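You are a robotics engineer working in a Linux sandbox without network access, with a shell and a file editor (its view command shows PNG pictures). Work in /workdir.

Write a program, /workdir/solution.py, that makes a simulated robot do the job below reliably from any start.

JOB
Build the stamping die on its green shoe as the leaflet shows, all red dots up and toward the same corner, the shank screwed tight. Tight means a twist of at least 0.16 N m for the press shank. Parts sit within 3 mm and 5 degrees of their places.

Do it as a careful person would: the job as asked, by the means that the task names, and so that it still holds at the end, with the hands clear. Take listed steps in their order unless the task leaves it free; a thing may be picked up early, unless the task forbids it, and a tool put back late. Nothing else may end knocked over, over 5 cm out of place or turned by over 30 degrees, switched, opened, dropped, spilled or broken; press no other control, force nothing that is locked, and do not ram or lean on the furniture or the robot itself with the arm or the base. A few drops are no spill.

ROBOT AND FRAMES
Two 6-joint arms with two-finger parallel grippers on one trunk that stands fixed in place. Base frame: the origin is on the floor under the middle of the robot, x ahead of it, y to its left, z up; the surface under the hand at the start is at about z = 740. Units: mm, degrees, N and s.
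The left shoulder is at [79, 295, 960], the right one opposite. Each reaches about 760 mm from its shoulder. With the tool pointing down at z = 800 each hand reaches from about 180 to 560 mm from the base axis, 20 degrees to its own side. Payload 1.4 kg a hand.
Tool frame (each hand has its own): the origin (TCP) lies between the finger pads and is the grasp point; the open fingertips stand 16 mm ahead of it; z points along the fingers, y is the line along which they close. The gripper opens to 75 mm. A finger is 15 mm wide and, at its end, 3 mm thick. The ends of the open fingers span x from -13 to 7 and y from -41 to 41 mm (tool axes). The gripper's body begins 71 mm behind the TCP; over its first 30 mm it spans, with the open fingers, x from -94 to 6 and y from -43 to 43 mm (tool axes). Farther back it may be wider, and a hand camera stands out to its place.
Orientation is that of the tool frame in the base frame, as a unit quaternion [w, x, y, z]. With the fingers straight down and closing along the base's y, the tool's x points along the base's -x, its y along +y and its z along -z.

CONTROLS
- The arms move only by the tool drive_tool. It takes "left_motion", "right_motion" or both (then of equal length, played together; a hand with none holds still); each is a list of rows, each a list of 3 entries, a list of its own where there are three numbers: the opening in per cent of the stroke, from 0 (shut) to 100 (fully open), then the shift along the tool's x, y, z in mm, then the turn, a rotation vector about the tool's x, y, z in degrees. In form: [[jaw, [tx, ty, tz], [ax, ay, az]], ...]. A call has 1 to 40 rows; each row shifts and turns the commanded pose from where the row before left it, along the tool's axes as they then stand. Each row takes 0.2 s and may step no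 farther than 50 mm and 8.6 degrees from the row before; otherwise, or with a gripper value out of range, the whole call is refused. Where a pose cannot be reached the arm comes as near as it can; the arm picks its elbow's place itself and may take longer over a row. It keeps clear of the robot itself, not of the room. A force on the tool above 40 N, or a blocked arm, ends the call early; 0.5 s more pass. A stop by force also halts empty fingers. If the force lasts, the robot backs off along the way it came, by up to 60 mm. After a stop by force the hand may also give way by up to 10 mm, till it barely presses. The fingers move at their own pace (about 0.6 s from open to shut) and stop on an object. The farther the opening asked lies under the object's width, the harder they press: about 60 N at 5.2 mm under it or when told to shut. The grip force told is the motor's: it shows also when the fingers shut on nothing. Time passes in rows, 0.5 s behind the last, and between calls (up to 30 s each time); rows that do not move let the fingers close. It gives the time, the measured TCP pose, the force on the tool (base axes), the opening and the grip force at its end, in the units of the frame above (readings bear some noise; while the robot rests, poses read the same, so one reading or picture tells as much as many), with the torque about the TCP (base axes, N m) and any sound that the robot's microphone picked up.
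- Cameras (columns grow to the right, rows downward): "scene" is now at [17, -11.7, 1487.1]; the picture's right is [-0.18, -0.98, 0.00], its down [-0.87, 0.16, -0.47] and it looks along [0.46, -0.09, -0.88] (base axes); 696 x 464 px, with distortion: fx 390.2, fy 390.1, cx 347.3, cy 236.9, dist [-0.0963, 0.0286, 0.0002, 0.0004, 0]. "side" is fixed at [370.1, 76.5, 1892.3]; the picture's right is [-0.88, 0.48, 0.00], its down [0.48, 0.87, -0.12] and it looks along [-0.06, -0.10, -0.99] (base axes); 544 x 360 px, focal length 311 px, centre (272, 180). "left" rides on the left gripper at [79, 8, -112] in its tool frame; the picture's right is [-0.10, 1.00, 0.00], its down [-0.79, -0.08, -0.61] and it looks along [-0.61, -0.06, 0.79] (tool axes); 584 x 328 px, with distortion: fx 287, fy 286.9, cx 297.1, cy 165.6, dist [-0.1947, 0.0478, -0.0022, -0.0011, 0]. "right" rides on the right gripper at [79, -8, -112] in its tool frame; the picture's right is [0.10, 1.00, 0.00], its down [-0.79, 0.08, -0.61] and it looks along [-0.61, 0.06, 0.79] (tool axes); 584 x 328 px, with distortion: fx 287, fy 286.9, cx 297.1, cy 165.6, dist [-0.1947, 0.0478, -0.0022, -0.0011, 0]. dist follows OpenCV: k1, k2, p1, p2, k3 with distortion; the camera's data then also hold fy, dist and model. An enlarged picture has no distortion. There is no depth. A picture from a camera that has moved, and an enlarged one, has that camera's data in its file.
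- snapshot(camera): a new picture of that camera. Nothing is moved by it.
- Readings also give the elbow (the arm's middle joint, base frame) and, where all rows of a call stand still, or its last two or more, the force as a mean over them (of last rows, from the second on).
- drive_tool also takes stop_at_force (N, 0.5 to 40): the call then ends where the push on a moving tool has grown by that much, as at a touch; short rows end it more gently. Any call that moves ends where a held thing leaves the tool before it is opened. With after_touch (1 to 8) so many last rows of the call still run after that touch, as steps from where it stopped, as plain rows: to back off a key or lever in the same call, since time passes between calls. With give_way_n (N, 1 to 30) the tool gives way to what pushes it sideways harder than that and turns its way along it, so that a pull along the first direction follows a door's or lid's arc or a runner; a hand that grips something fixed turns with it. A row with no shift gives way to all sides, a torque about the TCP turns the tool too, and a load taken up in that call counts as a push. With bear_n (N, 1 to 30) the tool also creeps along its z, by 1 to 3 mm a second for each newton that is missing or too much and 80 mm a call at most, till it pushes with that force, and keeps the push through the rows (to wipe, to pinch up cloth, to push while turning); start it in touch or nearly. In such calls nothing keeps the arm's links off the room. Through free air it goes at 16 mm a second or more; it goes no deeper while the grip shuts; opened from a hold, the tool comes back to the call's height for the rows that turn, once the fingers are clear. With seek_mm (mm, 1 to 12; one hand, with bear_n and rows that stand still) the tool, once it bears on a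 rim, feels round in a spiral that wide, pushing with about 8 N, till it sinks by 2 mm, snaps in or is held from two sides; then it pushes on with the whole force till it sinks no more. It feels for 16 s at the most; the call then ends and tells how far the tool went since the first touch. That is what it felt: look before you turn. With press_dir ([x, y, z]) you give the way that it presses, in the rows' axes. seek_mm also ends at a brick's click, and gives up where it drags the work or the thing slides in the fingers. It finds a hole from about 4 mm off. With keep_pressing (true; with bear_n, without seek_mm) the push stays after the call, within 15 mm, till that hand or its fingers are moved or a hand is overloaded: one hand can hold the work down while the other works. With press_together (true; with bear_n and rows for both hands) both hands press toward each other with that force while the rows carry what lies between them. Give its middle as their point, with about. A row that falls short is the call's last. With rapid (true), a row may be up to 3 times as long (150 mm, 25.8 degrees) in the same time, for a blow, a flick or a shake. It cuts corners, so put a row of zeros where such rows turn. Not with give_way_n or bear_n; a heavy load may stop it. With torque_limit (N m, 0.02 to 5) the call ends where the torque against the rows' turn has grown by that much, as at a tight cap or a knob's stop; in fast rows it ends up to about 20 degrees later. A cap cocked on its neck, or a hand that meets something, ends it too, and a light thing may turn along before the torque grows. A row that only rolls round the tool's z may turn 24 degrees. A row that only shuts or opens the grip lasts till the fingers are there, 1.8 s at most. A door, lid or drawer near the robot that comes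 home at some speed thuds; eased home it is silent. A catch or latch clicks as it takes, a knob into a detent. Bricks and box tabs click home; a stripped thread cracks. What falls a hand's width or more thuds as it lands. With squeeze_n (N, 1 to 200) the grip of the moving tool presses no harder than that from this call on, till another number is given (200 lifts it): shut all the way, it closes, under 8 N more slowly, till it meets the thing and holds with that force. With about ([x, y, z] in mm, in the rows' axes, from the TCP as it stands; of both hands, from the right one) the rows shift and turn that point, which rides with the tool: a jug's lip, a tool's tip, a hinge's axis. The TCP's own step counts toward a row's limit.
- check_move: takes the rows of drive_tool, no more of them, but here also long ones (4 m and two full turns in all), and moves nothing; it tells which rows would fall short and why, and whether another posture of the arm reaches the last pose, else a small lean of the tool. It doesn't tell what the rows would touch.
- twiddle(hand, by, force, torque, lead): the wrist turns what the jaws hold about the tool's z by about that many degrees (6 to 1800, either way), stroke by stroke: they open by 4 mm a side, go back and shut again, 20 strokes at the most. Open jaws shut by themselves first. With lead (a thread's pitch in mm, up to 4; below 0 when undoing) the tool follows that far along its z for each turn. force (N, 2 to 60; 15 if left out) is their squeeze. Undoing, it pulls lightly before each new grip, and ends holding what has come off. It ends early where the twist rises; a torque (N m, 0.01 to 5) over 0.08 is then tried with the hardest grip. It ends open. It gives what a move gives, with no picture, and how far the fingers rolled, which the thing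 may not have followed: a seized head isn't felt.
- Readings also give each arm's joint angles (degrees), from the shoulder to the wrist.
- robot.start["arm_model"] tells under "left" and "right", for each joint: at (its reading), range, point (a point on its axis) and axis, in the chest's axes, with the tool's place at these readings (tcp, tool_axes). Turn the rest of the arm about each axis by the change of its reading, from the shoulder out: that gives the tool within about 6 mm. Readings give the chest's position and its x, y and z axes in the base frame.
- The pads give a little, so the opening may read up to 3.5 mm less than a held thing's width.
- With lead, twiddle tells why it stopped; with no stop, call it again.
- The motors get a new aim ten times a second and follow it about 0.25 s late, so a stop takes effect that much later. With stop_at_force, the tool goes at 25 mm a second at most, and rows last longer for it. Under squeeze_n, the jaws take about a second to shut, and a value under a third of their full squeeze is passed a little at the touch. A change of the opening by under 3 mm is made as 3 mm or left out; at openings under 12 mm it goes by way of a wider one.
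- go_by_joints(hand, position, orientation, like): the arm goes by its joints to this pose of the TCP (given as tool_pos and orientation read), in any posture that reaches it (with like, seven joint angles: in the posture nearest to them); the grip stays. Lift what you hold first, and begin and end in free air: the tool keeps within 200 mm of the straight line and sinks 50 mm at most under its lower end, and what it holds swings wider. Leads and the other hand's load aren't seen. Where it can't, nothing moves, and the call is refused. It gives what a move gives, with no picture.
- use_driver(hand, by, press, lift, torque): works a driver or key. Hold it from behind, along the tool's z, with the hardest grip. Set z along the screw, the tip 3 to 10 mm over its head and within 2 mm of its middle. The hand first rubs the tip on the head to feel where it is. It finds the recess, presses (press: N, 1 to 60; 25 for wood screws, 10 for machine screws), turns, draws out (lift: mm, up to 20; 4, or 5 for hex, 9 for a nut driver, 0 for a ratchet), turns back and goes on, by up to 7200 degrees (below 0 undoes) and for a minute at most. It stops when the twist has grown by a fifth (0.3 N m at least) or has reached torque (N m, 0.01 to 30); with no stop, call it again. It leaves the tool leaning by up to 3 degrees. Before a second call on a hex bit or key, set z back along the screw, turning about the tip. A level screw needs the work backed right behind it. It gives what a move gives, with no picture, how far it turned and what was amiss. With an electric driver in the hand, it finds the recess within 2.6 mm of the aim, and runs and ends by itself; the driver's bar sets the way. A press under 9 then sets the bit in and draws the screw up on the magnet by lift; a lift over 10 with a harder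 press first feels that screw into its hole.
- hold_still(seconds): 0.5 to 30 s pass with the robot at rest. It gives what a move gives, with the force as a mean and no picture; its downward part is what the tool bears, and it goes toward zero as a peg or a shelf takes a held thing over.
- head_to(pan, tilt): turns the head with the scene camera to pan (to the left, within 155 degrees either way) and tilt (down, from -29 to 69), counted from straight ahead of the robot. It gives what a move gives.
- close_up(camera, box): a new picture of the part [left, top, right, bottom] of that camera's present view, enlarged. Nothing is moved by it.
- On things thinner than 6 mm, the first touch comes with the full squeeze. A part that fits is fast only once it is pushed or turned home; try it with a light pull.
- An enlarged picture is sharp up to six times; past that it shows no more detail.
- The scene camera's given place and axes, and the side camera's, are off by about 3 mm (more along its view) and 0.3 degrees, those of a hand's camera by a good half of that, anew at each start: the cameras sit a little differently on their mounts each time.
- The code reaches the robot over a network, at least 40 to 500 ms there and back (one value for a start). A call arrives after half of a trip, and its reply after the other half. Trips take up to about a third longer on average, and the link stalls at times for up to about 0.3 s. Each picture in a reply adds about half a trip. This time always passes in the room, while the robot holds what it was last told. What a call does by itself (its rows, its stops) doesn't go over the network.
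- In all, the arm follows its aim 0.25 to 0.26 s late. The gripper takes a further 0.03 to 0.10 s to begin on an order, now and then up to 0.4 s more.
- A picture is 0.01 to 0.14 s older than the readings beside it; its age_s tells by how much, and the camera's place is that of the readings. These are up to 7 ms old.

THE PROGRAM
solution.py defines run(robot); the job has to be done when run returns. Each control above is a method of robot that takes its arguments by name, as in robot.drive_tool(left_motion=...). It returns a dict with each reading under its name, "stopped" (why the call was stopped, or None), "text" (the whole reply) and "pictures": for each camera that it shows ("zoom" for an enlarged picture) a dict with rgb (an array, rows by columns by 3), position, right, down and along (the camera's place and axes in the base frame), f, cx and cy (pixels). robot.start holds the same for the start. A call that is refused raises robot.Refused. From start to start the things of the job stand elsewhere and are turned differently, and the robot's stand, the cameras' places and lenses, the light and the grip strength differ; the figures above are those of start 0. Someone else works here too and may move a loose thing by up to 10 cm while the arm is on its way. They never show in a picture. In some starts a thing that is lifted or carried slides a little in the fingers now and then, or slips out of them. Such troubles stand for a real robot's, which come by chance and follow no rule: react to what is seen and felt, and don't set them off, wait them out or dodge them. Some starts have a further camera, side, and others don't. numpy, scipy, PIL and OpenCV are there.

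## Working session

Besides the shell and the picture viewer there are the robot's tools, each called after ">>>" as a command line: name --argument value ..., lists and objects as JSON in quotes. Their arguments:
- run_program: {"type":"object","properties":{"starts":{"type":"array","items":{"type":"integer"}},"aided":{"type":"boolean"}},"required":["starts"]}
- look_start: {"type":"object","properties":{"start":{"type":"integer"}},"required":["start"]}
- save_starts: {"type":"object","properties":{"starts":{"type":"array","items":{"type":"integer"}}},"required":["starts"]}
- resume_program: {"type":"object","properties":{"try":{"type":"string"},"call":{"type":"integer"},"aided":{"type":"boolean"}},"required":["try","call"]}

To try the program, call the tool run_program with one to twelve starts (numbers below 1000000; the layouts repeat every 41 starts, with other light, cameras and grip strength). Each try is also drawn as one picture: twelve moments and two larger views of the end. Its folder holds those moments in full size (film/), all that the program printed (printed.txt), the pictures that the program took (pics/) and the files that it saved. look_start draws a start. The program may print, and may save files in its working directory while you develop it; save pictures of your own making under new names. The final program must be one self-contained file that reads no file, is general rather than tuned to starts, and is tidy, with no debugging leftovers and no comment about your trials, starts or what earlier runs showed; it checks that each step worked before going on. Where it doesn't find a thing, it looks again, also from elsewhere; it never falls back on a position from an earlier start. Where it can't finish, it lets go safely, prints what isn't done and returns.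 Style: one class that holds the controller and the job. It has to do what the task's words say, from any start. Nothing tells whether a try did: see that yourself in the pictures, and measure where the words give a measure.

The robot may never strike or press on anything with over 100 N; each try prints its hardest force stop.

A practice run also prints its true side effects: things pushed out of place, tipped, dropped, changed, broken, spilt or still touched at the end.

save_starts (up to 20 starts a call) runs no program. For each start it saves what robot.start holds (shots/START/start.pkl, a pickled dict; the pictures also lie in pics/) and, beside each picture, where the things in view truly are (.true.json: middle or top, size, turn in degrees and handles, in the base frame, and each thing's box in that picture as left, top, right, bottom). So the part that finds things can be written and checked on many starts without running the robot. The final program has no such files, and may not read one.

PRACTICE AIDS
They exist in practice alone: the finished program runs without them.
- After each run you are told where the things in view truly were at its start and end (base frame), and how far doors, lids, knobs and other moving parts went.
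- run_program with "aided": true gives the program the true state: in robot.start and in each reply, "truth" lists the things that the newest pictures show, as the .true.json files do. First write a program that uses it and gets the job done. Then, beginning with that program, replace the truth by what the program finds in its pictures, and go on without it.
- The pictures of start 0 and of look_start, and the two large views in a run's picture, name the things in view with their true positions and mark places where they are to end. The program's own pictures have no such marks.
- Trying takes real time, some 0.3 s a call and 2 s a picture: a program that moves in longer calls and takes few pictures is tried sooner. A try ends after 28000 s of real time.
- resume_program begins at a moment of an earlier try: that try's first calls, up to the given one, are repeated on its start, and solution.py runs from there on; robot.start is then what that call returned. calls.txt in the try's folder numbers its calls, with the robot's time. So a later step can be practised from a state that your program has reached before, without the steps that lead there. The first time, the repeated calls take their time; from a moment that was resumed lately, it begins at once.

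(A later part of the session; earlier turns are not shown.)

```bash
cd /workdir && cat src/a_geometry.py src/b_shapes.py
```

```text
"""Builds the stamping die on its shoe.

The head camera finds the parts.  Each is then picked up and set in its seat under the hand's own
camera, which measures the held part and the die in one picture by fitting their edges.
Units: mm, N, s; angles in radians unless a name or a call says degrees.  Poses are 4x4 matrices.
"""
import copy
import functools
import itertools
from types import SimpleNamespace

import cv2
import numpy as np
from scipy.linalg import block_diag
from scipy.spatial import ConvexHull
from scipy.spatial.transform import Rotation

DEG = np.pi / 180
TABLE = 740.0
X, Y, Z = np.eye(3)


# ---------------------------------------------------------------------------------- poses

def rot(vector):
    return cv2.Rodrigues(np.asarray(vector, float))[0]


def rotvec(R):
    return Rotation.from_matrix(R).as_rotvec()


def pose(p=(0, 0, 0), R=np.eye(3)):
    T = np.eye(4)
    T[:3, :3], T[:3, 3] = R, p
    return T


def turn(axis, angle, about=(0, 0, 0)):
    R = rot(np.multiply(axis, angle))
    return pose(about - R @ about, R)


def inv(T):
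    return np.linalg.inv(T)


def apply(T, points):
    return np.asarray(points) @ np.swapaxes(T[..., :3, :3], -1, -2) + (T[:3, 3] if T.ndim == 2 else T[:, None, :3, 3])


def offset(A, B):
    """The shift and the turn that lead from pose A to pose B, in their parent's axes."""
    return np.r_[B[:3, 3] - A[:3, 3], rotvec(B[:3, :3] @ A[:3, :3].T)]


def moved(T, step):
    return pose(T[:3, 3] + step[:3], rot(step[3:]) @ T[:3, :3])


def raised(T, height):
    return pose((0, 0, height)) @ T


def norm(v):
    return float(np.linalg.norm(v))


def spread(shift, degrees):
    """The covariance of a pose, from its standard deviations along and about the three axes."""
    return np.diag(np.r_[np.broadcast_to(shift, 3), np.broadcast_to(degrees, 3) * DEG] ** 2 + 1e-10)


# --------------------------------------------------------------------------------- shapes

def rect(length, width, x=0, y=0):
    return 4, x, y, length / 2, width / 2


def disc(diameter, x=0, y=0):
    return 16, x, y, diameter / 2, diameter / 2


class Shape:
    """A body as the cameras and the planner know it: edge samples, convex solids, coloured spots."""

    def __init__(self, spacing=2.0):
        self.spacing = spacing
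        self.edges = np.zeros((0, 7))       # point, tangent, radius of the tube whose outline is seen
        self.solids = []                    # half-spaces of a solid and of the holes through it
        self.boxes = []                     # middle, half sizes, whether it is round
        self.spots = []                     # point on the surface, its colour
        self.low, self.high = np.full(3, np.inf), np.full(3, -np.inf)

    def line(self, a, b, radii=(0, 0)):
        a, b = np.array(a, float), np.array(b, float)
        n = max(2, round(norm(b - a) / self.spacing))
        s = (np.arange(n)[:, None] + 0.5) / n
        rows = np.c_[a + s * (b - a), np.tile((b - a) / norm(b - a), (n, 1)), radii[0] + s * (radii[1] - radii[0])]
        self.edges = np.vstack([self.edges, rows])
        return self

    def outline(self, figure, z, tube=0):
        sides, x, y, a, b = figure
        if sides == 4:
            corners = [(x - a, y - b, z), (x + a, y - b, z), (x + a, y + b, z), (x - a, y + b, z)]
            for i in range(4):
                self.line(corners[i - 1], corners[i])
        else:
            n = 16 if a < 5 else 28 if a < 10 else 40
            c, s = np.cos(np.arange(n) * 2 * np.pi / n), np.sin(np.arange(n) * 2 * np.pi / n)
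            self.edges = np.vstack([self.edges, np.c_[x + a * c, y + a * s, z + 0 * c, -s, c, 0 * c, tube + 0 * c]])
        return self

    @staticmethod
    def half_spaces(figure, z0, z1, grow, slope=0):
        sides, x, y, a, b = figure
        k = np.arange(sides)
        c, s = np.cos(k * 2 * np.pi / sides), np.sin(k * 2 * np.pi / sides)
        reach = np.where(k % 2, b, a) * (np.cos(np.pi / sides) if sides > 4 and grow < 0 else 1) + grow
        walls = np.c_[c, s, slope + 0 * c, reach + c * x + s * y + slope * z0]
        return np.vstack([walls, [0, 0, 1, z1 + grow], [0, 0, -1, grow - z0]])

    def solid(self, figure, z0, z1, holes=(), slope=0):
        sides, x, y, a, b = figure
        self.solids.append((self.half_spaces(figure, z0, z1, -0.15, slope),
                            [self.half_spaces(hole, z0, z1, 0.15) for hole in holes]))
        self.boxes.append((np.array([x, y, (z0 + z1) / 2]), np.array([a, b, (z1 - z0) / 2]), sides > 4))
        return self.cover([(x - a, y - b, z0), (x + a, y + b, z1)])

    def cover(self, points):
        self.low, self.high = np.min([self.low, *points], 0), np.max([self.high, *points], 0)
        self.middle, self.sizes = (self.low + self.high) / 2, self.high - self.low
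        return self

    def prism(self, figure, z0, z1, holes=(), top=None, rims=(True, True)):
        """An upright box or cylinder with holes through it; with `top`, a cone that ends in this diameter."""
        sides, x, y, a, _ = figure
        upper = figure if top is None else disc(top, x, y)
        for rim, z, shown in zip((figure, upper), (z0, z1), rims):
            if shown:
                self.outline(rim, z)
        for hole in holes:
            self.outline(hole, z0).outline(hole, z1)
        for n, cx, cy, dx, dy in (figure, *holes):
            if n == 4:
                for i, j in itertools.product((-1, 1), repeat=2):
                    self.line((cx + i * dx, cy + j * dy, z0), (cx + i * dx, cy + j * dy, z1))
        if sides > 4:
            for side in (-1, 1):
                self.line((x, y, z0), (x, y, z1), (side * a, side * upper[3]))
        return self.solid(figure, z0, z1, holes, (a - upper[3]) / (z1 - z0))

    def hull(self, points):
        planes = np.unique(ConvexHull(points).equations.round(5), axis=0)
        self.solids.append((planes * [1, 1, 1, -1], []))
        return self.cover(points)

    def paint(self, colour, xs, ys, zs):
        self.spots += [(np.array(p, float), colour) for p in itertools.product(xs, ys, zs)]
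        return self

    def dot(self, diameter, x, y, z):
        return self.outline(disc(diameter, x, y), z).paint("red", (x - 1, x + 1), (y - 1, y + 1), (z,))

    def contour(self, eye):
        """The points and tangents of the edges, with the outlines of round faces as seen from `eye`."""
        points, tangents, radii = self.edges[:, :3], self.edges[:, 3:6], self.edges[:, 6:]
        side = np.cross(tangents, eye - points)
        distance = np.linalg.norm(side, axis=1, keepdims=True) + 1e-9
        side /= distance
        k = np.minimum(np.abs(radii) / distance, 1)
        return points + radii * side * np.sqrt(1 - k * k) + np.abs(radii) * k * np.cross(side, tangents), tangents

    def hides(self, eye, points):
        """Which of the points this body hides from `eye`."""
        def span(planes, index):
            rate = (eye - points[index]) @ planes[:, :3].T
            t = (planes[:, 3] - points[index] @ planes[:, :3].T) / np.where(np.abs(rate) < 1e-9, 1e-9, rate)
            return np.where(rate <= -1e-9, t, 0).max(1), np.where(rate > -1e-9, t, 1).min(1)

        hidden = np.zeros(len(points), bool)
        rays, way = points - eye, self.middle - eye
        near = (rays @ way) ** 2 > (rays * rays).sum(1) * (way @ way - self.sizes @ self.sizes / 4)
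        for planes, holes in self.solids if near.any() else ():
            index = np.flatnonzero(near & ~hidden)
            enter, leave = span(planes, index)
            keep = enter < leave
            for hole in holes:
                index, enter, leave = index[keep], enter[keep], leave[keep]
                a, b = span(hole, index)
                keep = (a > enter + 1e-9) | (b < leave - 1e-9)
            hidden[index[keep]] = True
        return hidden

    def distance(self, points):
        """The signed distance of points from the body, its holes taken as filled."""
        nearest = np.full(points.shape[:-1], np.inf)
        for middle, half, is_round in self.boxes:
            d = np.abs(points - middle)
            if is_round:
                d = np.stack([np.hypot(d[..., 0], d[..., 1]) - half[0], d[..., 2] - half[2]], -1)
            else:
                d = d - half
            nearest = np.minimum(nearest, np.linalg.norm(np.maximum(d, 0), axis=-1) + np.minimum(d.max(-1), 0))
        return nearest

    def resting(self, tilt):
        """Its pose on the table, over the origin, when it is turned by this rotation vector in degrees."""
        T = pose(R=rot(np.multiply(tilt, DEG))) @ pose(-self.middle)
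        tangents = self.edges[:, 3:6] @ T[:3, :3].T
        lowest = apply(T, self.edges[:, :3])[:, 2] - np.abs(self.edges[:, 6]) * np.hypot(*tangents.T[:2])
        return raised(T, TABLE - lowest.min())


PILLAR_HOLES = [disc(16.6, -58), disc(16.6, 58)]
PUNCH_HOLES = [disc(6.5, -16), rect(22.2, 25.2, 12)]


def shoe_shape():
    shape = Shape(3).prism(rect(170, 100), 14, 24, [rect(65.6, 41.6), disc(17, -58), disc(17, 58)])
    shape.prism(rect(170, 100), 0, 14, rims=(True, False)).dot(12, -74, -39.5, 24)
    for x, y in itertools.product((-22, 22), (-29, 29)):
        shape.prism(disc(5, x, y), 24, 30.5, rims=(False, False))
        shape.prism(disc(5, x, y), 30.5, 33, top=2.6, rims=(False, True))
    return shape.paint("green", (-20, 0, 20), (-8, 8), (14,)).paint("grey", (-45, 0, 45, 75), (-42, 42), (24,))


def plate_shape(height, colour, holes):
    shape = Shape(3).prism(rect(152, 56), 0, height, PILLAR_HOLES + holes)
    return shape.paint(colour, (-50, -30, -10, 10, 30, 50), (-20, 20), (0, height))


def spring_shape():
    shape = Shape().solid(disc(27), 1, 31, [disc(19.5)])
    for side in (-1, 1):
        shape.outline(disc(23.2), 29.4, side * 2.6).outline(disc(23.2), 2.6, side * 2.6)
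        shape.line((0, 0, 6), (0, 0, 26), (side * 14, side * 14))
    for angle in np.arange(8) * 45 * DEG:
        shape.paint("blue", (11.6 * np.cos(angle),), (11.6 * np.sin(angle),), (0, 32))
    return shape


def leaflet_shape():
    shape = Shape(10).outline(rect(297, 420), 0).solid(rect(297, 420), -4, 0)
    return shape.paint("paper", (-144, 144), (-180, -90, 0, 90, 180), (0,)).paint("paper", (120,), (-190, -120, -50), (0,))


SHAPES = {
    "shoe": shoe_shape(),
    "insert": Shape().prism(rect(64, 40), 0, 20, PUNCH_HOLES).dot(8, -25, -13.2, 20)
                     .paint("dark", (-8, -3, 28), (-16, 16), (0, 20)).paint("dark", (-26,), (4, 14), (0, 20)),
    "guide": Shape().prism(rect(68, 14), 0, 14, [disc(6.5, -22), disc(6.5, 22)])
                    .paint("gold", (-30, -13, 0, 13, 30), (-3, 3), (0, 14))
                    .paint("gold", (-25, -8, 8, 25), (-7, 7), (7,)),
    "pillar": Shape().prism(disc(13), 0, 4.7, top=16, rims=(True, False))
                     .prism(disc(16), 4.7, 107.3, rims=(True, False))
                     .prism(disc(16), 107.3, 112, top=13, rims=(False, True))
                     .paint("steel", (-5.7, 5.7), (-5.7, 5.7), (30, 56, 82)),
    "stripper": plate_shape(8, "dark", PUNCH_HOLES).dot(8, -68, -20, 8),
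    "spring": spring_shape(),
    "punch plate": plate_shape(12, "grey", PUNCH_HOLES).dot(8, -68, -20, 12),
    "round punch": Shape(1.5).prism(disc(5.5), 0, 49, rims=(True, False))
                             .prism(disc(13), 49, 58, rims=(True, False))
                             .prism(disc(13), 58, 59, top=11.6, rims=(False, True))
                             .paint("gold", (-2, 2), (-2, 2), (10, 25, 40)),
    "square punch": Shape().prism(rect(21, 24), 0, 49, rims=(True, False))
                           .prism(rect(27, 30), 49, 58.3, rims=(True, False))
                           .prism(rect(26.2, 29.2), 58.3, 59, rims=(False, True))
                           .paint("gold", (-10.5, 10.5), (-6, 6), (10, 22, 34))
                           .paint("gold", (-5, 5), (-12, 12), (10, 22, 34)),
    "top plate": plate_shape(18, "orange", [disc(10)]),
    "shank": Shape(1.5).prism(disc(7.6), 0, 2, top=9.8, rims=(True, False))
                       .prism(disc(9.8), 2, 6.8, rims=(False, True))
                       .prism(disc(28), 7, 19.5, rims=(True, False)).prism(disc(25), 19.5, 45, rims=(False, False))
                       .prism(disc(25), 45, 47, top=21)
                       .paint("black", (-8.9, 8.9), (-8.9, 8.9), (24, 32, 40)).paint("black", (-5, 5), (0,), (47,))
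                       .paint("black", (-10, 10), (-10, 10), (13,)),
    "rest": Shape().prism(disc(40), 0, 10, [disc(11.8)]).paint("black", (-10, 10), (-10, 0, 10), (10,)),
    "block": Shape(4).prism(rect(210, 56), 0, 30, [disc(18, -75), disc(18, -25), disc(7.8, 25), rect(23.7, 26.6, 75)])
                     .paint("wood", (-95, -50, 0, 50, 97), (-20, 20), (30,)),
    "leaflet": leaflet_shape(),
    "mount": Shape().solid(rect(400, 836, -35), 865, 895),
}
# The robot's mount and shoulders, where it lets no hand go.
KEEP_OUT = Shape().solid(rect(400, 856, -36), 788, 858)
for shoulder in (-300, 300):
    KEEP_OUT.solid(disc(100, 60, shoulder), 858, 915).solid(disc(130, 60, shoulder), 915, 1050)


# The ways in which a thing can rest on the table, the usual one first: rotation vectors in degrees.
UPRIGHT, UPSIDE_DOWN = 0 * X, 180 * X
WAYS = {
    "leaflet": [-60 * Y],
    "block": [UPRIGHT],
    "shoe": [UPRIGHT],
    "top plate": [UPRIGHT],
    "punch plate": [UPRIGHT, UPSIDE_DOWN],
    "stripper": [UPRIGHT, UPSIDE_DOWN],
    "insert": [UPRIGHT, UPSIDE_DOWN, 90 * X, -90 * X],
    "square punch": [UPRIGHT, 86.5 * X, 86.5 * Y, UPSIDE_DOWN],
    "guide": [UPRIGHT, 90 * X],
    "spring": [UPRIGHT, 90 * X],
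    "rest": [UPRIGHT],
    "shank": [92.8 * X, UPSIDE_DOWN],
    "pillar": [90 * X, UPRIGHT],
    "round punch": [85.6 * X, UPSIDE_DOWN],
}
# Logarithms of brightness, red over green and green over blue, against the table's; and their spreads.
COLOURS = {
    "table": ((-0.1, 0, 0), (0.4, 0.035, 0.04)),
    "shade": ((-0.25, 0.01, 0.01), (0.5, 0.06, 0.07)),
    "paper": ((0.1, -0.03, -0.07), (0.3, 0.045, 0.06)),
    "grey": ((-0.2, -0.04, -0.1), (0.4, 0.04, 0.045)),
    "steel": ((-0.45, 0.03, 0.02), (0.3, 0.1, 0.15)),
    "dark": ((-1.05, -0.08, -0.15), (0.4, 0.09, 0.1)),
    "black": ((-1.0, -0.03, -0.07), (0.5, 0.09, 0.13)),
    "wood": ((-0.3, 0.18, 0.27), (0.4, 0.08, 0.11)),
    "gold": ((-0.55, 0.21, 0.8), (0.5, 0.13, 0.35)),
    "orange": ((-0.85, 0.6, 1.1), (0.5, 0.2, 0.4)),
    "red": ((-0.7, 1.1, 0), (0.6, 0.5, 0.25)),
    "green": ((-0.8, -0.38, 0.06), (0.5, 0.16, 0.14)),
    "blue": ((-0.65, -0.42, -0.7), (0.6, 0.25, 0.3)),
}
```

```bash
cd /workdir && cat src/c_sight.py
```

```text
# ---------------------------------------------------------------------------------- sight

ON_TABLE = spread((4, 4, 0.2), (0.05, 0.05, 3))
GRID_STEP = 5
GRID = np.stack(np.meshgrid(np.arange(130, 1000, GRID_STEP), np.arange(-800, 470, GRID_STEP), TABLE + 2), -1)[:, :, 0]


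class Frame:
    """A pose within a parent frame (the base frame if None), the covariance of it, and the body there."""

    def __init__(self, T, parent=None, cov=None, kind=None):
        self.T, self.parent, self.cov, self.kind = T, parent, cov, kind
        self.shape = SHAPES.get(kind)
        self.seat = None                    # where in its parent it is expected
        self.place = None                   # the hole or seat that it was last in or over
        self.built_in = False

    def put(self, parent, T, cov):
        self.parent, self.T, self.seat, self.cov = parent, T, T, cov

    def world(self):
        return self.T if self.parent is None else self.parent.world() @ self.T

    def rides_on(self, other):
        return self is other or (self.parent is not None and self.parent.rides_on(other))

    def corners(self, margin=0):
        return apply(self.world(), list(itertools.product(*zip(self.shape.low - margin, self.shape.high + margin))))

    def middle(self):
        return apply(self.world(), self.shape.middle)

    def distance(self, points):
        return self.shape.distance(apply(inv(self.world()), points))

    def extent(self):
        corners = self.corners()
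        return corners.min(0), corners.max(0)

    def jacobian(self, points):
        """How base-frame points that ride on this frame move with its shift and turn: n x 3 x 6."""
        R = np.eye(3) if self.parent is None else self.parent.world()[:3, :3]
        arms = points - self.world()[:3, 3]
        swing = np.cross(R.T[None], arms[:, None]).transpose(0, 2, 1)
        return np.concatenate([np.broadcast_to(R, swing.shape), swing], 2)


class Place(Frame):
    """The seat of a part in or on a host, and how far the part goes in from its first touch."""

    def __init__(self, kind, host, seat, depth):
        super().__init__(pose(seat), host, kind=kind)
        self.depth, self.taken = depth, False

    def error(self, part):
        return offset(self.world(), part.world())

    def root(self):
        return self.parent.parent or self.parent


class View:
    """An enlarged picture, which has no distortion, and the frame of its camera."""

    def __init__(self, picture, camera, blockers):
        self.camera, self.blockers = camera, blockers
        self.f, self.centre = picture["f"], np.array([picture["cx"], picture["cy"]])
        self.rgb = picture["rgb"]
        self.size = np.array(self.rgb.shape[1::-1])
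        self.image = cv2.GaussianBlur(self.rgb.astype(np.float32), (0, 0), 0.9)
        shown = cv2.dilate(self.rgb.max(2), np.ones((5, 5)))
        self.filled = cv2.erode(shown, np.ones((11, 11)), borderValue=0) > 0
        self.edge_maps = {}

    def project(self, points):
        local = apply(inv(self.camera.world()), points)
        return self.f * local[:, :2] / np.maximum(local[:, 2:], 1e-3) + self.centre, local

    def pixel(self, points):
        """The rows and the columns at which points show; the picture's rim for those outside."""
        return tuple(np.clip(self.project(points)[0].round(), 0, self.size - 1).astype(int).T[::-1])

    def visible(self, points, bodies):
        index = np.flatnonzero(self.filled[self.pixel(points)])
        eye = self.camera.world()[:3, 3]
        for body in dict.fromkeys([*self.blockers, *bodies]):
            T = inv(body.world())
            index = index[~body.shape.hides(apply(T, eye), apply(T, points[index]))]
        return index

    def contour(self, body):
        T = body.world()
        points, tangents = body.shape.contour(apply(inv(T), self.camera.world()[:3, 3]))
        return apply(T, points), tangents @ T[:3, :3].T

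    def visible_edges(self, bodies):
        """For each body, the indices of its edge samples that are in sight."""
        points = [self.contour(body)[0] for body in bodies]
        index = self.visible(np.vstack(points), bodies)
        ends = np.cumsum([0] + [len(p) for p in points])
        return {body: index[(index >= a) & (index < b)] - a for body, a, b in zip(bodies, ends, ends[1:])}

    def samples(self, seen, free):
        """Pixels and normals of edge samples, and how the pixels move with the free frames."""
        R = self.camera.world()[:3, :3]
        out = []
        for body, index in seen.items():
            points, tangents = (a[index] for a in self.contour(body))
            pixels, local = self.project(points)
            normals = np.cross(local, tangents @ R)[:, :2]
            normals /= np.linalg.norm(normals, axis=1, keepdims=True) + 1e-9
            flow = (R.T[None, :2] - (local[:, :2] / local[:, 2:])[..., None] * R.T[2]) * (self.f / local[:, 2])[:, None, None]
            J = np.zeros((len(index), 2, 6 * len(free)))
            for k, frame in enumerate(free):
                sign = body.rides_on(frame) - self.camera.rides_on(frame)
                if sign:
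                    J[..., 6 * k:6 * k + 6] = sign * flow @ frame.jacobian(points)
            out.append((pixels, normals, J))
        return [np.concatenate(column) for column in zip(*out)]

    def edges_near(self, pixels, normals, width, count=4):
        """The offsets and strengths of the strongest edges across each sample."""
        steps = np.arange(-width - 2, width + 3)
        profile = 0
        for aside in (-1.5, 0, 1.5):
            at = (pixels + aside * normals[:, ::-1] * [-1, 1])[:, None] + steps[:, None] * normals[:, None]
            profile = profile + cv2.remap(self.image, at.astype(np.float32), None, cv2.INTER_LINEAR,
                                          borderMode=cv2.BORDER_REPLICATE) / 3
        slope = np.linalg.norm(profile[:, 2:] - profile[:, :-2], axis=2) / 2
        a, b, c = slope[:, :-2], slope[:, 1:-1], slope[:, 2:]
        strengths = np.where((b >= a) & (b > c), b, 0)
        offsets = steps[2:-2] + np.clip(0.5 * (a - c) / np.minimum(a - 2 * b + c, -1e-6), -1, 1)
        best = np.argsort(-strengths, axis=1)[:, :count]
        strengths = np.take_along_axis(strengths, best, 1)
        return np.take_along_axis(offsets, best, 1), strengths ** 2 / (strengths ** 2 + 3.0 ** 2)

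    def edge_map(self, step):
        """For eight directions, how near each pixel of a picture reduced by `step` lies to such an edge."""
        if 1 not in self.edge_maps:
            gx, gy = (cv2.Sobel(self.image, -1, *d) / 8 for d in ((1, 0), (0, 1)))
            xx, yy, xy = (gx * gx).sum(2), (gy * gy).sum(2), (gx * gy).sum(2)
            power = np.hypot(xx - yy, 2 * xy)
            angle = np.arctan2(2 * xy, xx - yy)
            strength = power / (power + 3.5 ** 2)
            self.edge_maps[1] = [strength * np.clip(np.cos(angle - k * np.pi / 4), 0, 1) ** 3 for k in range(8)]
        key = ("reduced", step)
        if key not in self.edge_maps:
            maps = [cv2.dilate(m, np.ones((step | 1, step | 1)))[::step, ::step] for m in self.edge_maps[1]]
            self.edge_maps[key] = np.pad([cv2.GaussianBlur(m, (0, 0), 0.8) for m in maps], ((0, 0), (1, 1), (1, 1)))
        return self.edge_maps[key]

    def support(self, seen):
        """The share of the edge samples that lie on an edge of the picture."""
        if sum(map(len, seen.values())) < 8:
            return 0.0
        pixels, normals, _ = self.samples(seen, [])
        offsets, weights = self.edges_near(pixels, normals, 3)
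        return float((weights * np.exp(-(offsets / 1.6) ** 2)).max(1).mean())

    def refine(self, seen, free, prior, widths):
        """Moves the free frames till the edges meet the picture's.  Returns what the picture tells of them."""
        stiffness = np.zeros((6 * len(free),) * 2)
        for k, frame in enumerate(free):
            stiffness[6 * k:6 * k + 6, 6 * k:6 * k + 6] = np.linalg.inv(frame.cov)
        information = 0 * stiffness
        if sum(map(len, seen.values())) < 8:
            return information
        for width in widths:
            pixels, normals, J = self.samples(seen, free)
            J = np.einsum("ni,nij->nj", normals, J)
            offsets, weights = self.edges_near(pixels, normals, width)
            pull = stiffness @ np.concatenate([offset(frame.T, T) for frame, T in zip(free, prior)])
            step = np.zeros(len(pull))
            for sigma in np.geomspace(width / 2.2, max(0.7, width / 5), 4):
                likely = weights * np.exp(-0.5 * ((offsets - (J @ step)[:, None]) / sigma) ** 2)
                likely /= (likely.sum(1, keepdims=True) + 0.15) * (1.5 * sigma) ** 2
                information = (J * likely.sum(1)[:, None]).T @ J
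                step = np.linalg.solve(information + stiffness, J.T @ (likely * offsets).sum(1) + pull)
            for k, frame in enumerate(free):
                frame.T = moved(frame.T, step[6 * k:6 * k + 6])
        return information

    def guesses(self, seen, frame, count, budget=40000):
        """Tries a grid of poses over the frame's spread; returns the best distinct ones and the grid's step."""
        pixels, normals, J = self.samples(seen, [frame])
        keep = np.linspace(0, len(pixels) - 1, min(len(pixels), 130)).astype(int)
        root = np.linalg.cholesky(frame.cov)
        pixels, normals, J = pixels[keep], normals[keep], J[keep] @ root
        _, reach, modes = np.linalg.svd(np.einsum("ni,nij->nj", normals, J) / np.sqrt(len(keep)), full_matrices=False)
        step = 2
        while np.prod(2 * np.floor(2.8 * reach / step + 0.4) + 1) > 3 * budget:
            step += 1
        ticks = [np.arange(-n, n + 1) * step / max(r, 1e-6) for r, n in zip(reach, (2.8 * reach / step + 0.4).astype(int))]
        grid = np.stack(np.meshgrid(*ticks, indexing="ij"), -1).reshape(-1, 6)
        grid = grid[(grid ** 2).sum(1) < 3.3 ** 2]
        maps = self.edge_map(step)
        plane = np.round(np.arctan2(normals[:, 1], normals[:, 0]) / np.pi * 8).astype(np.int32) % 8
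        motion, trials = (J @ modes.T / step).astype(np.float32), grid.astype(np.float32)
        column, row = (np.clip(trials @ motion[:, a].T + (pixels[:, a] / step + 1.5).astype(np.float32),
                               0, maps.shape[2 - a] - 1).astype(np.int32) for a in (0, 1))
        scores = maps.ravel()[(plane * maps.shape[1] + row) * maps.shape[2] + column].mean(1)
        scores -= 0.004 * (grid ** 2).sum(1)
        found = []
        while len(found) < count and scores.max() > -1:
            best = np.argmax(scores)
            found.append((float(scores[best]), moved(frame.T, root @ modes.T @ grid[best])))
            scores[np.linalg.norm((grid - grid[best]) * reach, axis=1) < 2.1 * step] = -1
        return found, step

    def search(self, bodies, frame, count=5):
        """Finds the pose of one frame within its spread.  Returns how well the bodies' edges then fit."""
        prior = frame.T
        seen = self.visible_edges(bodies)
        if sum(map(len, seen.values())) < 12:
            return 0.0
        found, step = self.guesses(seen, frame, count)
        results = []
        for _, frame.T in found:
            self.refine(seen, [frame], [prior], (2 * step + 2, step + 2, 4))
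            seen_now = self.visible_edges(bodies)
            self.refine(seen_now, [frame], [prior], (4, 3))
            away = offset(prior, frame.T)
            support = self.support(seen_now)
            results.append((support - 0.003 * away @ np.linalg.solve(frame.cov, away), support, frame.T))
        _, support, frame.T = max(results, key=lambda result: result[0])
        return support

    def shortlist(self, bodies, poses, count):
        """Of many rough poses of the first body, the few that look best, each moved to its best guess."""
        root, ranked = bodies[0], []
        for root.T in poses:
            seen = self.visible_edges(bodies)
            if sum(map(len, seen.values())) > 25:
                score, root.T = self.guesses(seen, root, 1, 2500)[0][0]
                ranked.append((score * (0.4 + self.agreement(bodies)), root.T))
        return [T for _, T in sorted(ranked, key=lambda guess: -guess[0])[:count]]

    def search_among(self, body, poses):
        """Finds a body near one of many poses.  Returns how well its edges then fit."""
        fits = [(0.0, body.T)]
        for body.T in self.shortlist([body], poses, 6):
            fits.append((self.search([body], body, 2), body.T))
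        support, body.T = max(fits, key=lambda fit: fit[0])
        return support

    def tints(self, points):
        return np.log(self.image[self.pixel(points)] + 4) @ np.array([[1 / 3, 1, 0], [1 / 3, -1, 1], [1 / 3, 0, -1]])

    def table_tint(self):
        """The table's colour in this picture: that of the yellowish part of all that is in sight at its level."""
        points = GRID[::2, ::2].reshape(-1, 3)
        tints = self.tints(points[self.visible(points, [])])
        if len(tints) < 10:
            return np.array([5.1, 0.08, 0.12])
        tint = tints[np.argsort(tints[:, 1] + tints[:, 2])[len(tints) * 7 // 10]]
        for _ in range(3):
            tint = np.median(tints[np.abs(tints - tint)[:, 1:].max(1) < 0.045], 0)
        return tint

    def likeness(self, points, colours):
        """How much the picture has these colours at these points."""
        means, spreads = np.moveaxis([COLOURS[colour] for colour in colours], 1, 0)
        return np.exp(-0.25 * (((self.tints(points) - self.table_tint - means) / spreads) ** 2).sum(1) ** 2)

    def agreement(self, bodies):
        """How well the picture has the first body's colours, each colour counting alike."""
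        points, colours = (np.array(column) for column in zip(*bodies[0].shape.spots))
        points = apply(bodies[0].world(), points)
        index = self.visible(points, bodies)
        if not len(index):
            return 0.0
        alike = self.likeness(points[index], colours[index])
        return float(np.mean([alike[colours[index] == colour].mean() for colour in set(colours[index])]))

    def lacks_dot(self, body):
        """Whether the body's red dot should be in sight, but isn't there."""
        points = apply(body.world(), np.reshape([p for p, colour in body.shape.spots if colour == "red"], (-1, 3)))
        points = points[self.visible(points, [body])]
        return len(points) > 2 and self.tints(points)[:, 1].max() < 0.4

    def share_in_sight(self, bodies):
        """How much of the first body's near side is in the picture and not hidden by something else."""
        T, points = inv(bodies[0].world()), self.contour(bodies[0])[0]
        facing = ~bodies[0].shape.hides(apply(T, self.camera.world()[:3, 3]), apply(T, points))
        return len(self.visible(points, bodies[:1])) / facing.sum()

    def confirm(self, bodies, count=2):
        """Fits bodies that ride on the first of them.  Tells how sure it is that they are there."""
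        support = self.search(bodies, bodies[0], count)
        low, high = bodies[0].extent()
        ring = GRID[((GRID > low - 16) & (GRID < high + 16))[..., :2].all(2)]
        ring = ring[np.abs(bodies[0].distance(ring) - 11) < 5]
        ring = ring[self.visible(ring, bodies)]
        bare = self.likeness(ring, ["shade"]).mean() if len(ring) else 0
        return (support * (0.5 + 0.5 * self.agreement(bodies)) * min(1.0, 0.3 + bare)
                * min(1.0, 0.2 + self.share_in_sight(bodies)))

    def seeds(self, body, size, count):
        """The places on the table's level where a patch of the body's colours shows, with table round it."""
        points = GRID.reshape(-1, 3)
        index = self.visible(points, [])

        rows, columns = self.pixel(points[index])
        busy = self.edge_map(8).max(0)[rows // 8 + 1, columns // 8 + 1]

        def share(colours, weights, blur):
            values = np.zeros(len(points), np.float32)
            values[index] = weights * np.max([self.likeness(points[index], [colour]) for colour in colours], 0)
            return cv2.GaussianBlur(values.reshape(GRID.shape[:2]), (0, 0), blur / GRID_STEP)

        patches = share({colour for _, colour in body.shape.spots}, busy, size / 3.5)
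        patches *= np.sqrt(share(["table"], 1, size / 2 + 10))
        peaks = (patches > 0.03) & (patches == cv2.dilate(patches, np.ones((int(size / GRID_STEP) | 1,) * 2)))
        return GRID[peaks][np.argsort(-patches[peaks])[:count]]

    def locate(self, bodies, tilt, doubt):
        """Looks all over the table for the first body, resting so, with the others on it.  Puts it where it
        fits best and tells how well."""
        root, eye = bodies[0], self.camera.world()[:3, 3]
        way = root.shape.resting(tilt)
        middle = apply(way, root.shape.middle)
        sizes = np.sort(root.shape.sizes)
        is_round = all(box[2] for box in root.shape.boxes) and abs(way[2, 2]) > 0.9
        root.cov = spread((sizes[2] / 9 + 4, sizes[2] / 9 + 4, 0.1), (0.05, 0.05, 4))
        seeds = self.seeds(root, np.sqrt(sizes[1] * sizes[2]), 5)
        places = seeds + (eye - seeds) * (middle[2] - seeds[:, 2:]) / (eye[2] - seeds[:, 2:])
        yaws = np.arange(0, 1 if is_round else 360, 15) * DEG
        guesses = self.shortlist(bodies, [pose(p * [1, 1, 0], rot(Z * yaw)) @ way for p in places for yaw in yaws], 6)
        root.cov, fits = ON_TABLE + doubt, [(0.0, way)]
        for root.T in guesses:
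            score = self.confirm(bodies)
            if all(other.distance(root.middle()) > 0 for other in self.blockers):
                fits.append((score, root.T))
        score, T = max(fits, key=lambda fit: fit[0])
        place, R = apply(T, root.shape.middle), T[:3, :3] @ way[:3, :3].T
        root.T = pose(place * [1, 1, 0], rot(Z * np.arctan2(R[1, 0] - R[0, 1], R[0, 0] + R[1, 1]))) @ way
        return score
```

```bash
cd /workdir && cat src/d_arm.py src/e_hand.py
```

```text
# ------------------------------------------------------------------------------------ arm

def turns(axis, angles):
    return Rotation.from_rotvec(np.multiply.outer(angles, axis)).as_matrix()


class Arm:
    """Kinematics of one arm, and an estimate of how its true pose differs from its readings.

    Joint angles are counted about base z, three times y, then z and x of the level arm.  The errors are
    a fixed offset and a changing slack for each joint, and a shift and a tilt of the arm's base.
    """

    UPPER, FORE, WRIST, SHOULDER = 264.0, np.array([245.0, 60.0]), 74.0, 20.0
    TCP = np.array([44.0, 0.0, 166.3])      # from the crossing of the last two axes, in tool axes
    TOOL = rot(Y * 90 * DEG)
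    SLACK = np.array([0.2, 0.2, 0.25, 0.4, 0.4, 0.4]) * DEG

    def __init__(self, name, start):
        model = start["arm_model"][name]
        self.name, self.side = name, 1 if name == "left" else -1
        self.base = np.add(start["chest position"], np.multiply(model["point"][0], [1, 1, 0]))
        sign = -self.side * np.array([1, -self.side, -self.side, -self.side, -1, 1])
        ranges = np.delete(model["range"], 2, axis=0) - np.array([0, 0, 90, 0, 90, 0])[:, None]
        self.limits = np.sort(sign[:, None] * ranges, axis=1) * DEG
        self.errors = np.zeros(18)
        self.cov = np.diag(np.r_[np.full(6, 2.2 * DEG), self.SLACK, np.full(3, 9.0), np.full(3, 0.6 * DEG)] ** 2)
        self.tool = Frame(np.eye(4))
        self.camera = Frame(None, self.tool, spread(1.7, 0.02))
        self.fingers = Frame(np.eye(4), self.tool)
        self.q = self.aim = self.held = None
        self.origin = self.pickup = None    # where the held part was taken from, and the tool's pose there
        self.looks = 0
        self.gap = self.jaw = self.width = 75.0

    def joints_at(self, q):
        """Shoulder, elbow, wrist pitch joint and wrist crossing for n x 6 joint angles: n x 4 x 3."""
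        pitch = np.cumsum(q[:, 1:4], axis=1)
        c, s = np.cos(pitch).T, np.sin(pitch).T
        out = np.cumsum([self.SHOULDER + 0 * c[0], self.UPPER * s[0], self.FORE @ [c[1], s[1]], self.WRIST * c[2]], 0).T
        up = np.cumsum([0 * c[0], self.UPPER * c[0], self.FORE @ [-s[1], c[1]], -self.WRIST * s[2]], 0).T
        return self.base + np.stack([out * np.cos(q[:, :1]), out * np.sin(q[:, :1]), up], -1)

    def forward(self, q):
        many = np.atleast_2d(q)
        T = np.tile(np.eye(4), (len(many), 1, 1))
        T[:, :3, :3] = (turns(Z, many[:, 0]) @ turns(Y, many[:, 1:4].sum(1)) @ turns(Z, many[:, 4])
                        @ turns(X, many[:, 5]) @ self.TOOL)
        T[:, :3, 3] = self.joints_at(many)[:, 3] + T[:, :3, :3] @ self.TCP
        return T if np.ndim(q) == 2 else T[0]

    def inverse(self, T, offsets=0):
        """Joint readings for tool poses, and the room in degrees that is left to the nearest joint limit."""
        many = T.reshape(-1, 4, 4)
        wrist = many[:, :3, 3] - many[:, :3, :3] @ self.TCP - self.base
        swing = np.arctan2(wrist[:, 1], wrist[:, 0])
        M = turns(Z, -swing) @ many[:, :3, :3] @ self.TOOL.T
        pitch = np.arctan2(-M[:, 2, 0], M[:, 0, 0])
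        out = np.hypot(wrist[:, 0], wrist[:, 1]) - self.SHOULDER - self.WRIST * np.cos(pitch)
        up = wrist[:, 2] + self.WRIST * np.sin(pitch)
        span, fore = np.hypot(out, up), norm(self.FORE)
        cosine = (span ** 2 - self.UPPER ** 2 - fore ** 2) / (2 * self.UPPER * fore)
        bend = np.arccos(np.clip(cosine, -1, 1))
        shoulder = np.arctan2(out, up) - np.arctan2(fore * np.sin(bend), self.UPPER + fore * np.cos(bend))
        elbow = bend - np.arctan2(*self.FORE)
        q = np.c_[swing, shoulder, elbow, pitch - shoulder - elbow, np.arcsin(np.clip(M[:, 1, 0], -1, 1)),
                  np.arctan2(-M[:, 1, 2], M[:, 1, 1])] - offsets
        room = np.minimum(q - self.limits[:, 0], self.limits[:, 1] - q).min(1) / DEG
        stretch = np.minimum(bend, q[:, 2] + np.arctan2(*self.FORE)) / DEG
        room = np.minimum(room, (stretch - 12) / 2 - 50 * np.maximum(cosine - 1, 0))
        return (q, room) if T.ndim == 3 else (q[0], room[0])

    def stand(self, errors):
        return moved(pose(self.base), errors[12:]) @ pose(-self.base)

    def placed(self, q, errors=None):
        """Where the tool truly is at these joint readings."""
        errors = self.errors if errors is None else errors
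        return self.stand(errors) @ self.forward(q + errors[:6] + errors[6:12])

    def solve(self, T):
        """The joint readings at which the tool truly is at these poses, and the room left."""
        return self.inverse(inv(self.stand(self.errors)) @ T, self.errors[:6] + self.errors[6:12])

    def off_body(self, path, balls):
        """How far these balls on the tool stay from the robot's body, in truth and by the readings."""
        free = np.full(len(path), 40.0)
        for poses in (self.placed(path), self.forward(path)):
            near = poses[:, 0, 3] < 380
            free[near] = np.minimum(free[near], (KEEP_OUT.distance(apply(poses[near], balls[:, :3])) - balls[:, 3]).min(1))
        return free

    def read(self, reply):
        w, *v = reply[self.name + "_orientation"]
        self.q = self.inverse(pose(reply[self.name + "_tool_pos"], Rotation.from_quat([*v, w]).as_matrix()))[0]
        self.gap = reply[self.name + "_finger_gap"]
        self.tool.T = self.placed(self.q)

    def expect(self):
        """Forgets part of the slack before a new look, and gives the tool its pose and covariance."""
        keep = np.r_[np.ones(6), np.full(6, 0.5), np.ones(6)]
        self.errors = self.errors * keep
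        self.cov = self.cov * np.outer(keep, keep) + np.diag((1 - keep ** 2) * np.tile(self.SLACK, 3) ** 2)
        self.tool.T = self.placed(self.q)
        self.flow = np.array([offset(self.tool.T, self.placed(self.q, self.errors + step)) * 1e5
                              for step in np.eye(18) * 1e-5]).T
        self.tool.cov = self.flow @ self.cov @ self.flow.T + spread(0.1, 0.01)

    def learn(self, cov):
        """Takes in that the tool has been seen at its frame's pose, with this covariance."""
        self.looks += 1
        gain = self.cov @ self.flow.T @ np.linalg.inv(self.tool.cov)
        for _ in range(3):
            self.errors = self.errors + gain @ offset(self.placed(self.q), self.tool.T)
        self.cov = self.cov - gain @ (self.tool.cov - cov) @ gain.T


# ----------------------------------------------------------------------------------- hand

# A finger's cross-sections: z, least x, greatest x, thickness.
FINGER = np.array([(16, -5, 7, 3), (-12, -26, 7.4, 7), (-55, -54, 7.4, 24), (-62, -58, 7.4, 24)])
LENS = np.array([79.0, 0.0, -112.0])


def finger_sections(heights):
    return np.c_[heights, np.transpose([np.interp(-heights, -FINGER[:, 0], column) for column in FINGER.T[1:]])]


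def hand_shape(gap):
    """The gripper as its camera sees it."""
    shape = Shape().hull(list(itertools.product((-94, 8), (-65, 65), (-62, -100))))
    for side in (-1, 1):
        for pair in (FINGER[:2], FINGER[1:]):
            shape.hull([(x, side * (gap / 2 + y), z + 0.5) for z, least, most, thick in pair
                        for x in (least - 1, most + 0.5) for y in (-0.7, thick + 1)])
        for a, b in (((5, 0, 15.3), (-2.5, 0, 15.3)), ((-7.2, 0, 13), (-21.4, 0, -5)), ((-21.4, 0, -5), (-40.2, 0, -35)),
                     ((7.4, 2.27, 12), (7.4, 5.84, -8)), ((7.4, 7.1, -14), (7.4, 21.7, -49))):
            shape.line(*[(x, side * (gap / 2 + y), z) for x, y, z in (a, b)])
    return shape


@functools.lru_cache(None)
def hand_balls(*gaps):
    """Balls (x, y, z, radius) that cover the gripper, its camera and the wrist at these openings."""
    balls = []
    for z, least, most, thick in finger_sections(np.array([16, 13, 9, 4, -2, -9, -18, -28, -40, -52.0])):
        xs = np.linspace(least, most, 3 + (z < 10) + (z < -10))
        for y in (min(gaps) / 2, max(gaps) / 2 + thick):
            balls += [(x, side * y, z, min(3, (16 - z) / 12)) for x in xs for side in (-1, 1)]
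    balls += [(x, side * (max(gaps) / 2 + 20), -64, 5) for x in np.linspace(-54, 2, 5) for side in (-1, 1)]
    balls += [(x, y, -67, 4.5) for x in np.linspace(-90, 2, 8) for y in np.linspace(-38, 38, 7)]
    balls += [(x, y, z, 12) for x in np.linspace(-83, -5, 4) for y in (-31, 0, 31) for z in (-84, -112)]
    balls += [(86, 0, -121, 20), (55, 0, -122, 14), (28, 0, -118, 14)]
    balls += [(-44, 0, z, 38) for z in (-140, -166, -195)]
    return np.array(balls)


# Per kind: the ways to close on it (axis, width, heights of the grip), and the turns that leave it the same.
HALF_TURN = [np.eye(4), turn(Z, np.pi)]
ANY_TURN = [turn(Z, k * 15 * DEG) for k in range(24)]
HOLDS = {
    "insert": ([(Y, 40, (12, 15, 17)), (X, 64, (12, 15, 17))], [np.eye(4)]),
    "guide": ([(X, 68, (7, 9)), (Y, 14, (7, 9))], HALF_TURN),
    "pillar": ([(Y, 16, (75, 92))], ANY_TURN),
    "stripper": ([(Y, 56, (4.5, 6, 7.5))], [np.eye(4)]),
    "spring": ([(Y, 28, (16, 21))], ANY_TURN),
    "punch plate": ([(Y, 56, (5, 7, 9))], [np.eye(4)]),
    "round punch": ([(Y, 13, (55, 56.5))], ANY_TURN),
    "square punch": ([(Y, 30, (55, 56.5)), (X, 27, (55, 56.5))], HALF_TURN),
    "top plate": ([(Y, 56, (8, 11))], HALF_TURN),
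    "shank": ([(Y, 25, (33, 38))], ANY_TURN),
}


def nearest_like(kind, T, other):
    """Of the poses in which a part looks as it does at T, the one that is turned least from `other`."""
    return min(T @ np.array(HOLDS[kind][1]), key=lambda like: norm(offset(like, other)[3:]))


def opening(width, margin):
    return min(75.0, width + 2 * margin)


@functools.lru_cache(None)
def grips(kind):
    """The grips on a part: poses of the tool in the part's frame, widths, costs for a poor hold, and whether
    the part's foot is out of the camera's sight."""
    shape, found = SHAPES[kind], []
    pad = np.array(list(itertools.product(np.arange(-6, 7, 1.5), (0,), np.arange(-12, 16, 1.5))))
    ways, symmetries = HOLDS[kind]
    signs = (1,) if len(symmetries) > 1 else (1, -1)
    for (axis, width, heights), sign in itertools.product(ways, signs):
        balls = hand_balls(opening(width, 6))
        for height, angle, depth in itertools.product(heights, np.arange(-135, 136, 7.5), (2, 8, 13)):
            along = rot(axis * angle * DEG) @ -Z
            G = pose(height * Z - depth * along, np.c_[np.cross(sign * axis, along), sign * axis, along])
            touching = np.mean(shape.distance(apply(G, pad + Y * (width / 2 - 1.2))) < 0)
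            room = shape.distance(apply(G, balls[:, :3])) - balls[:, 3]
            if touching > 0.1 and room.min() > 1.5:
                foot = apply(inv(G), np.zeros(3)) - LENS
                unseen = np.arctan2(-foot[0], foot[2]) < 12 * DEG
                found.append((G, width, 0.15 / touching, unseen))
    return [np.array(column) for column in zip(*found)]



def rough_grips(part):
    """Poses of the tool, askew and off the middle too, in which the fingers would shut on a part that lies on the
    table, and a cost for how askew and off they are."""
    T, shape = part.world(), part.shape
    top = part.extent()[1][2]
    level = np.flatnonzero(np.abs(T[2, :3]) < 0.5)
    short, long = level[np.argsort(shape.sizes[level])]
    tips = np.array([(x, side * y, 16) for side in (-1, 1) for y in (40.5, shape.sizes[short] / 2) for x in (-5, 7)])
    poses, costs = [], []
    for yaw, roll, tilt in itertools.product(range(0, 360, 10), (-10, 0, 10), range(-30, 61, 10)):
        R = T[:3, long] * [1, 1, 0]
        R = rot(Z * (np.arctan2(R[1], R[0]) + yaw * DEG)) @ rot(X * roll * DEG) @ rot(Y * (180 - tilt) * DEG)
        drops = (tips @ R[2]).reshape(2, 2, 2).min(2)
        for height in {TABLE + 2.5, max(TABLE + 2.5, top - 16)}:
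            z = height - drops.min()
            if z + drops[:, 1].max() < top - 3:
                for along in np.arange(-50, 51, 25):
                    if abs(along) < max(shape.sizes[long] / 2 - 20, 1):
                        middle = part.middle() + along * T[:3, long] - 10 * R[:, 2]
                        poses.append(pose((*middle[:2], z), R))
                        costs.append(abs(roll) / 15 + abs(along) / 80 + abs(np.sin(2 * yaw * DEG)))
    return np.array(poses), np.array(costs)
```

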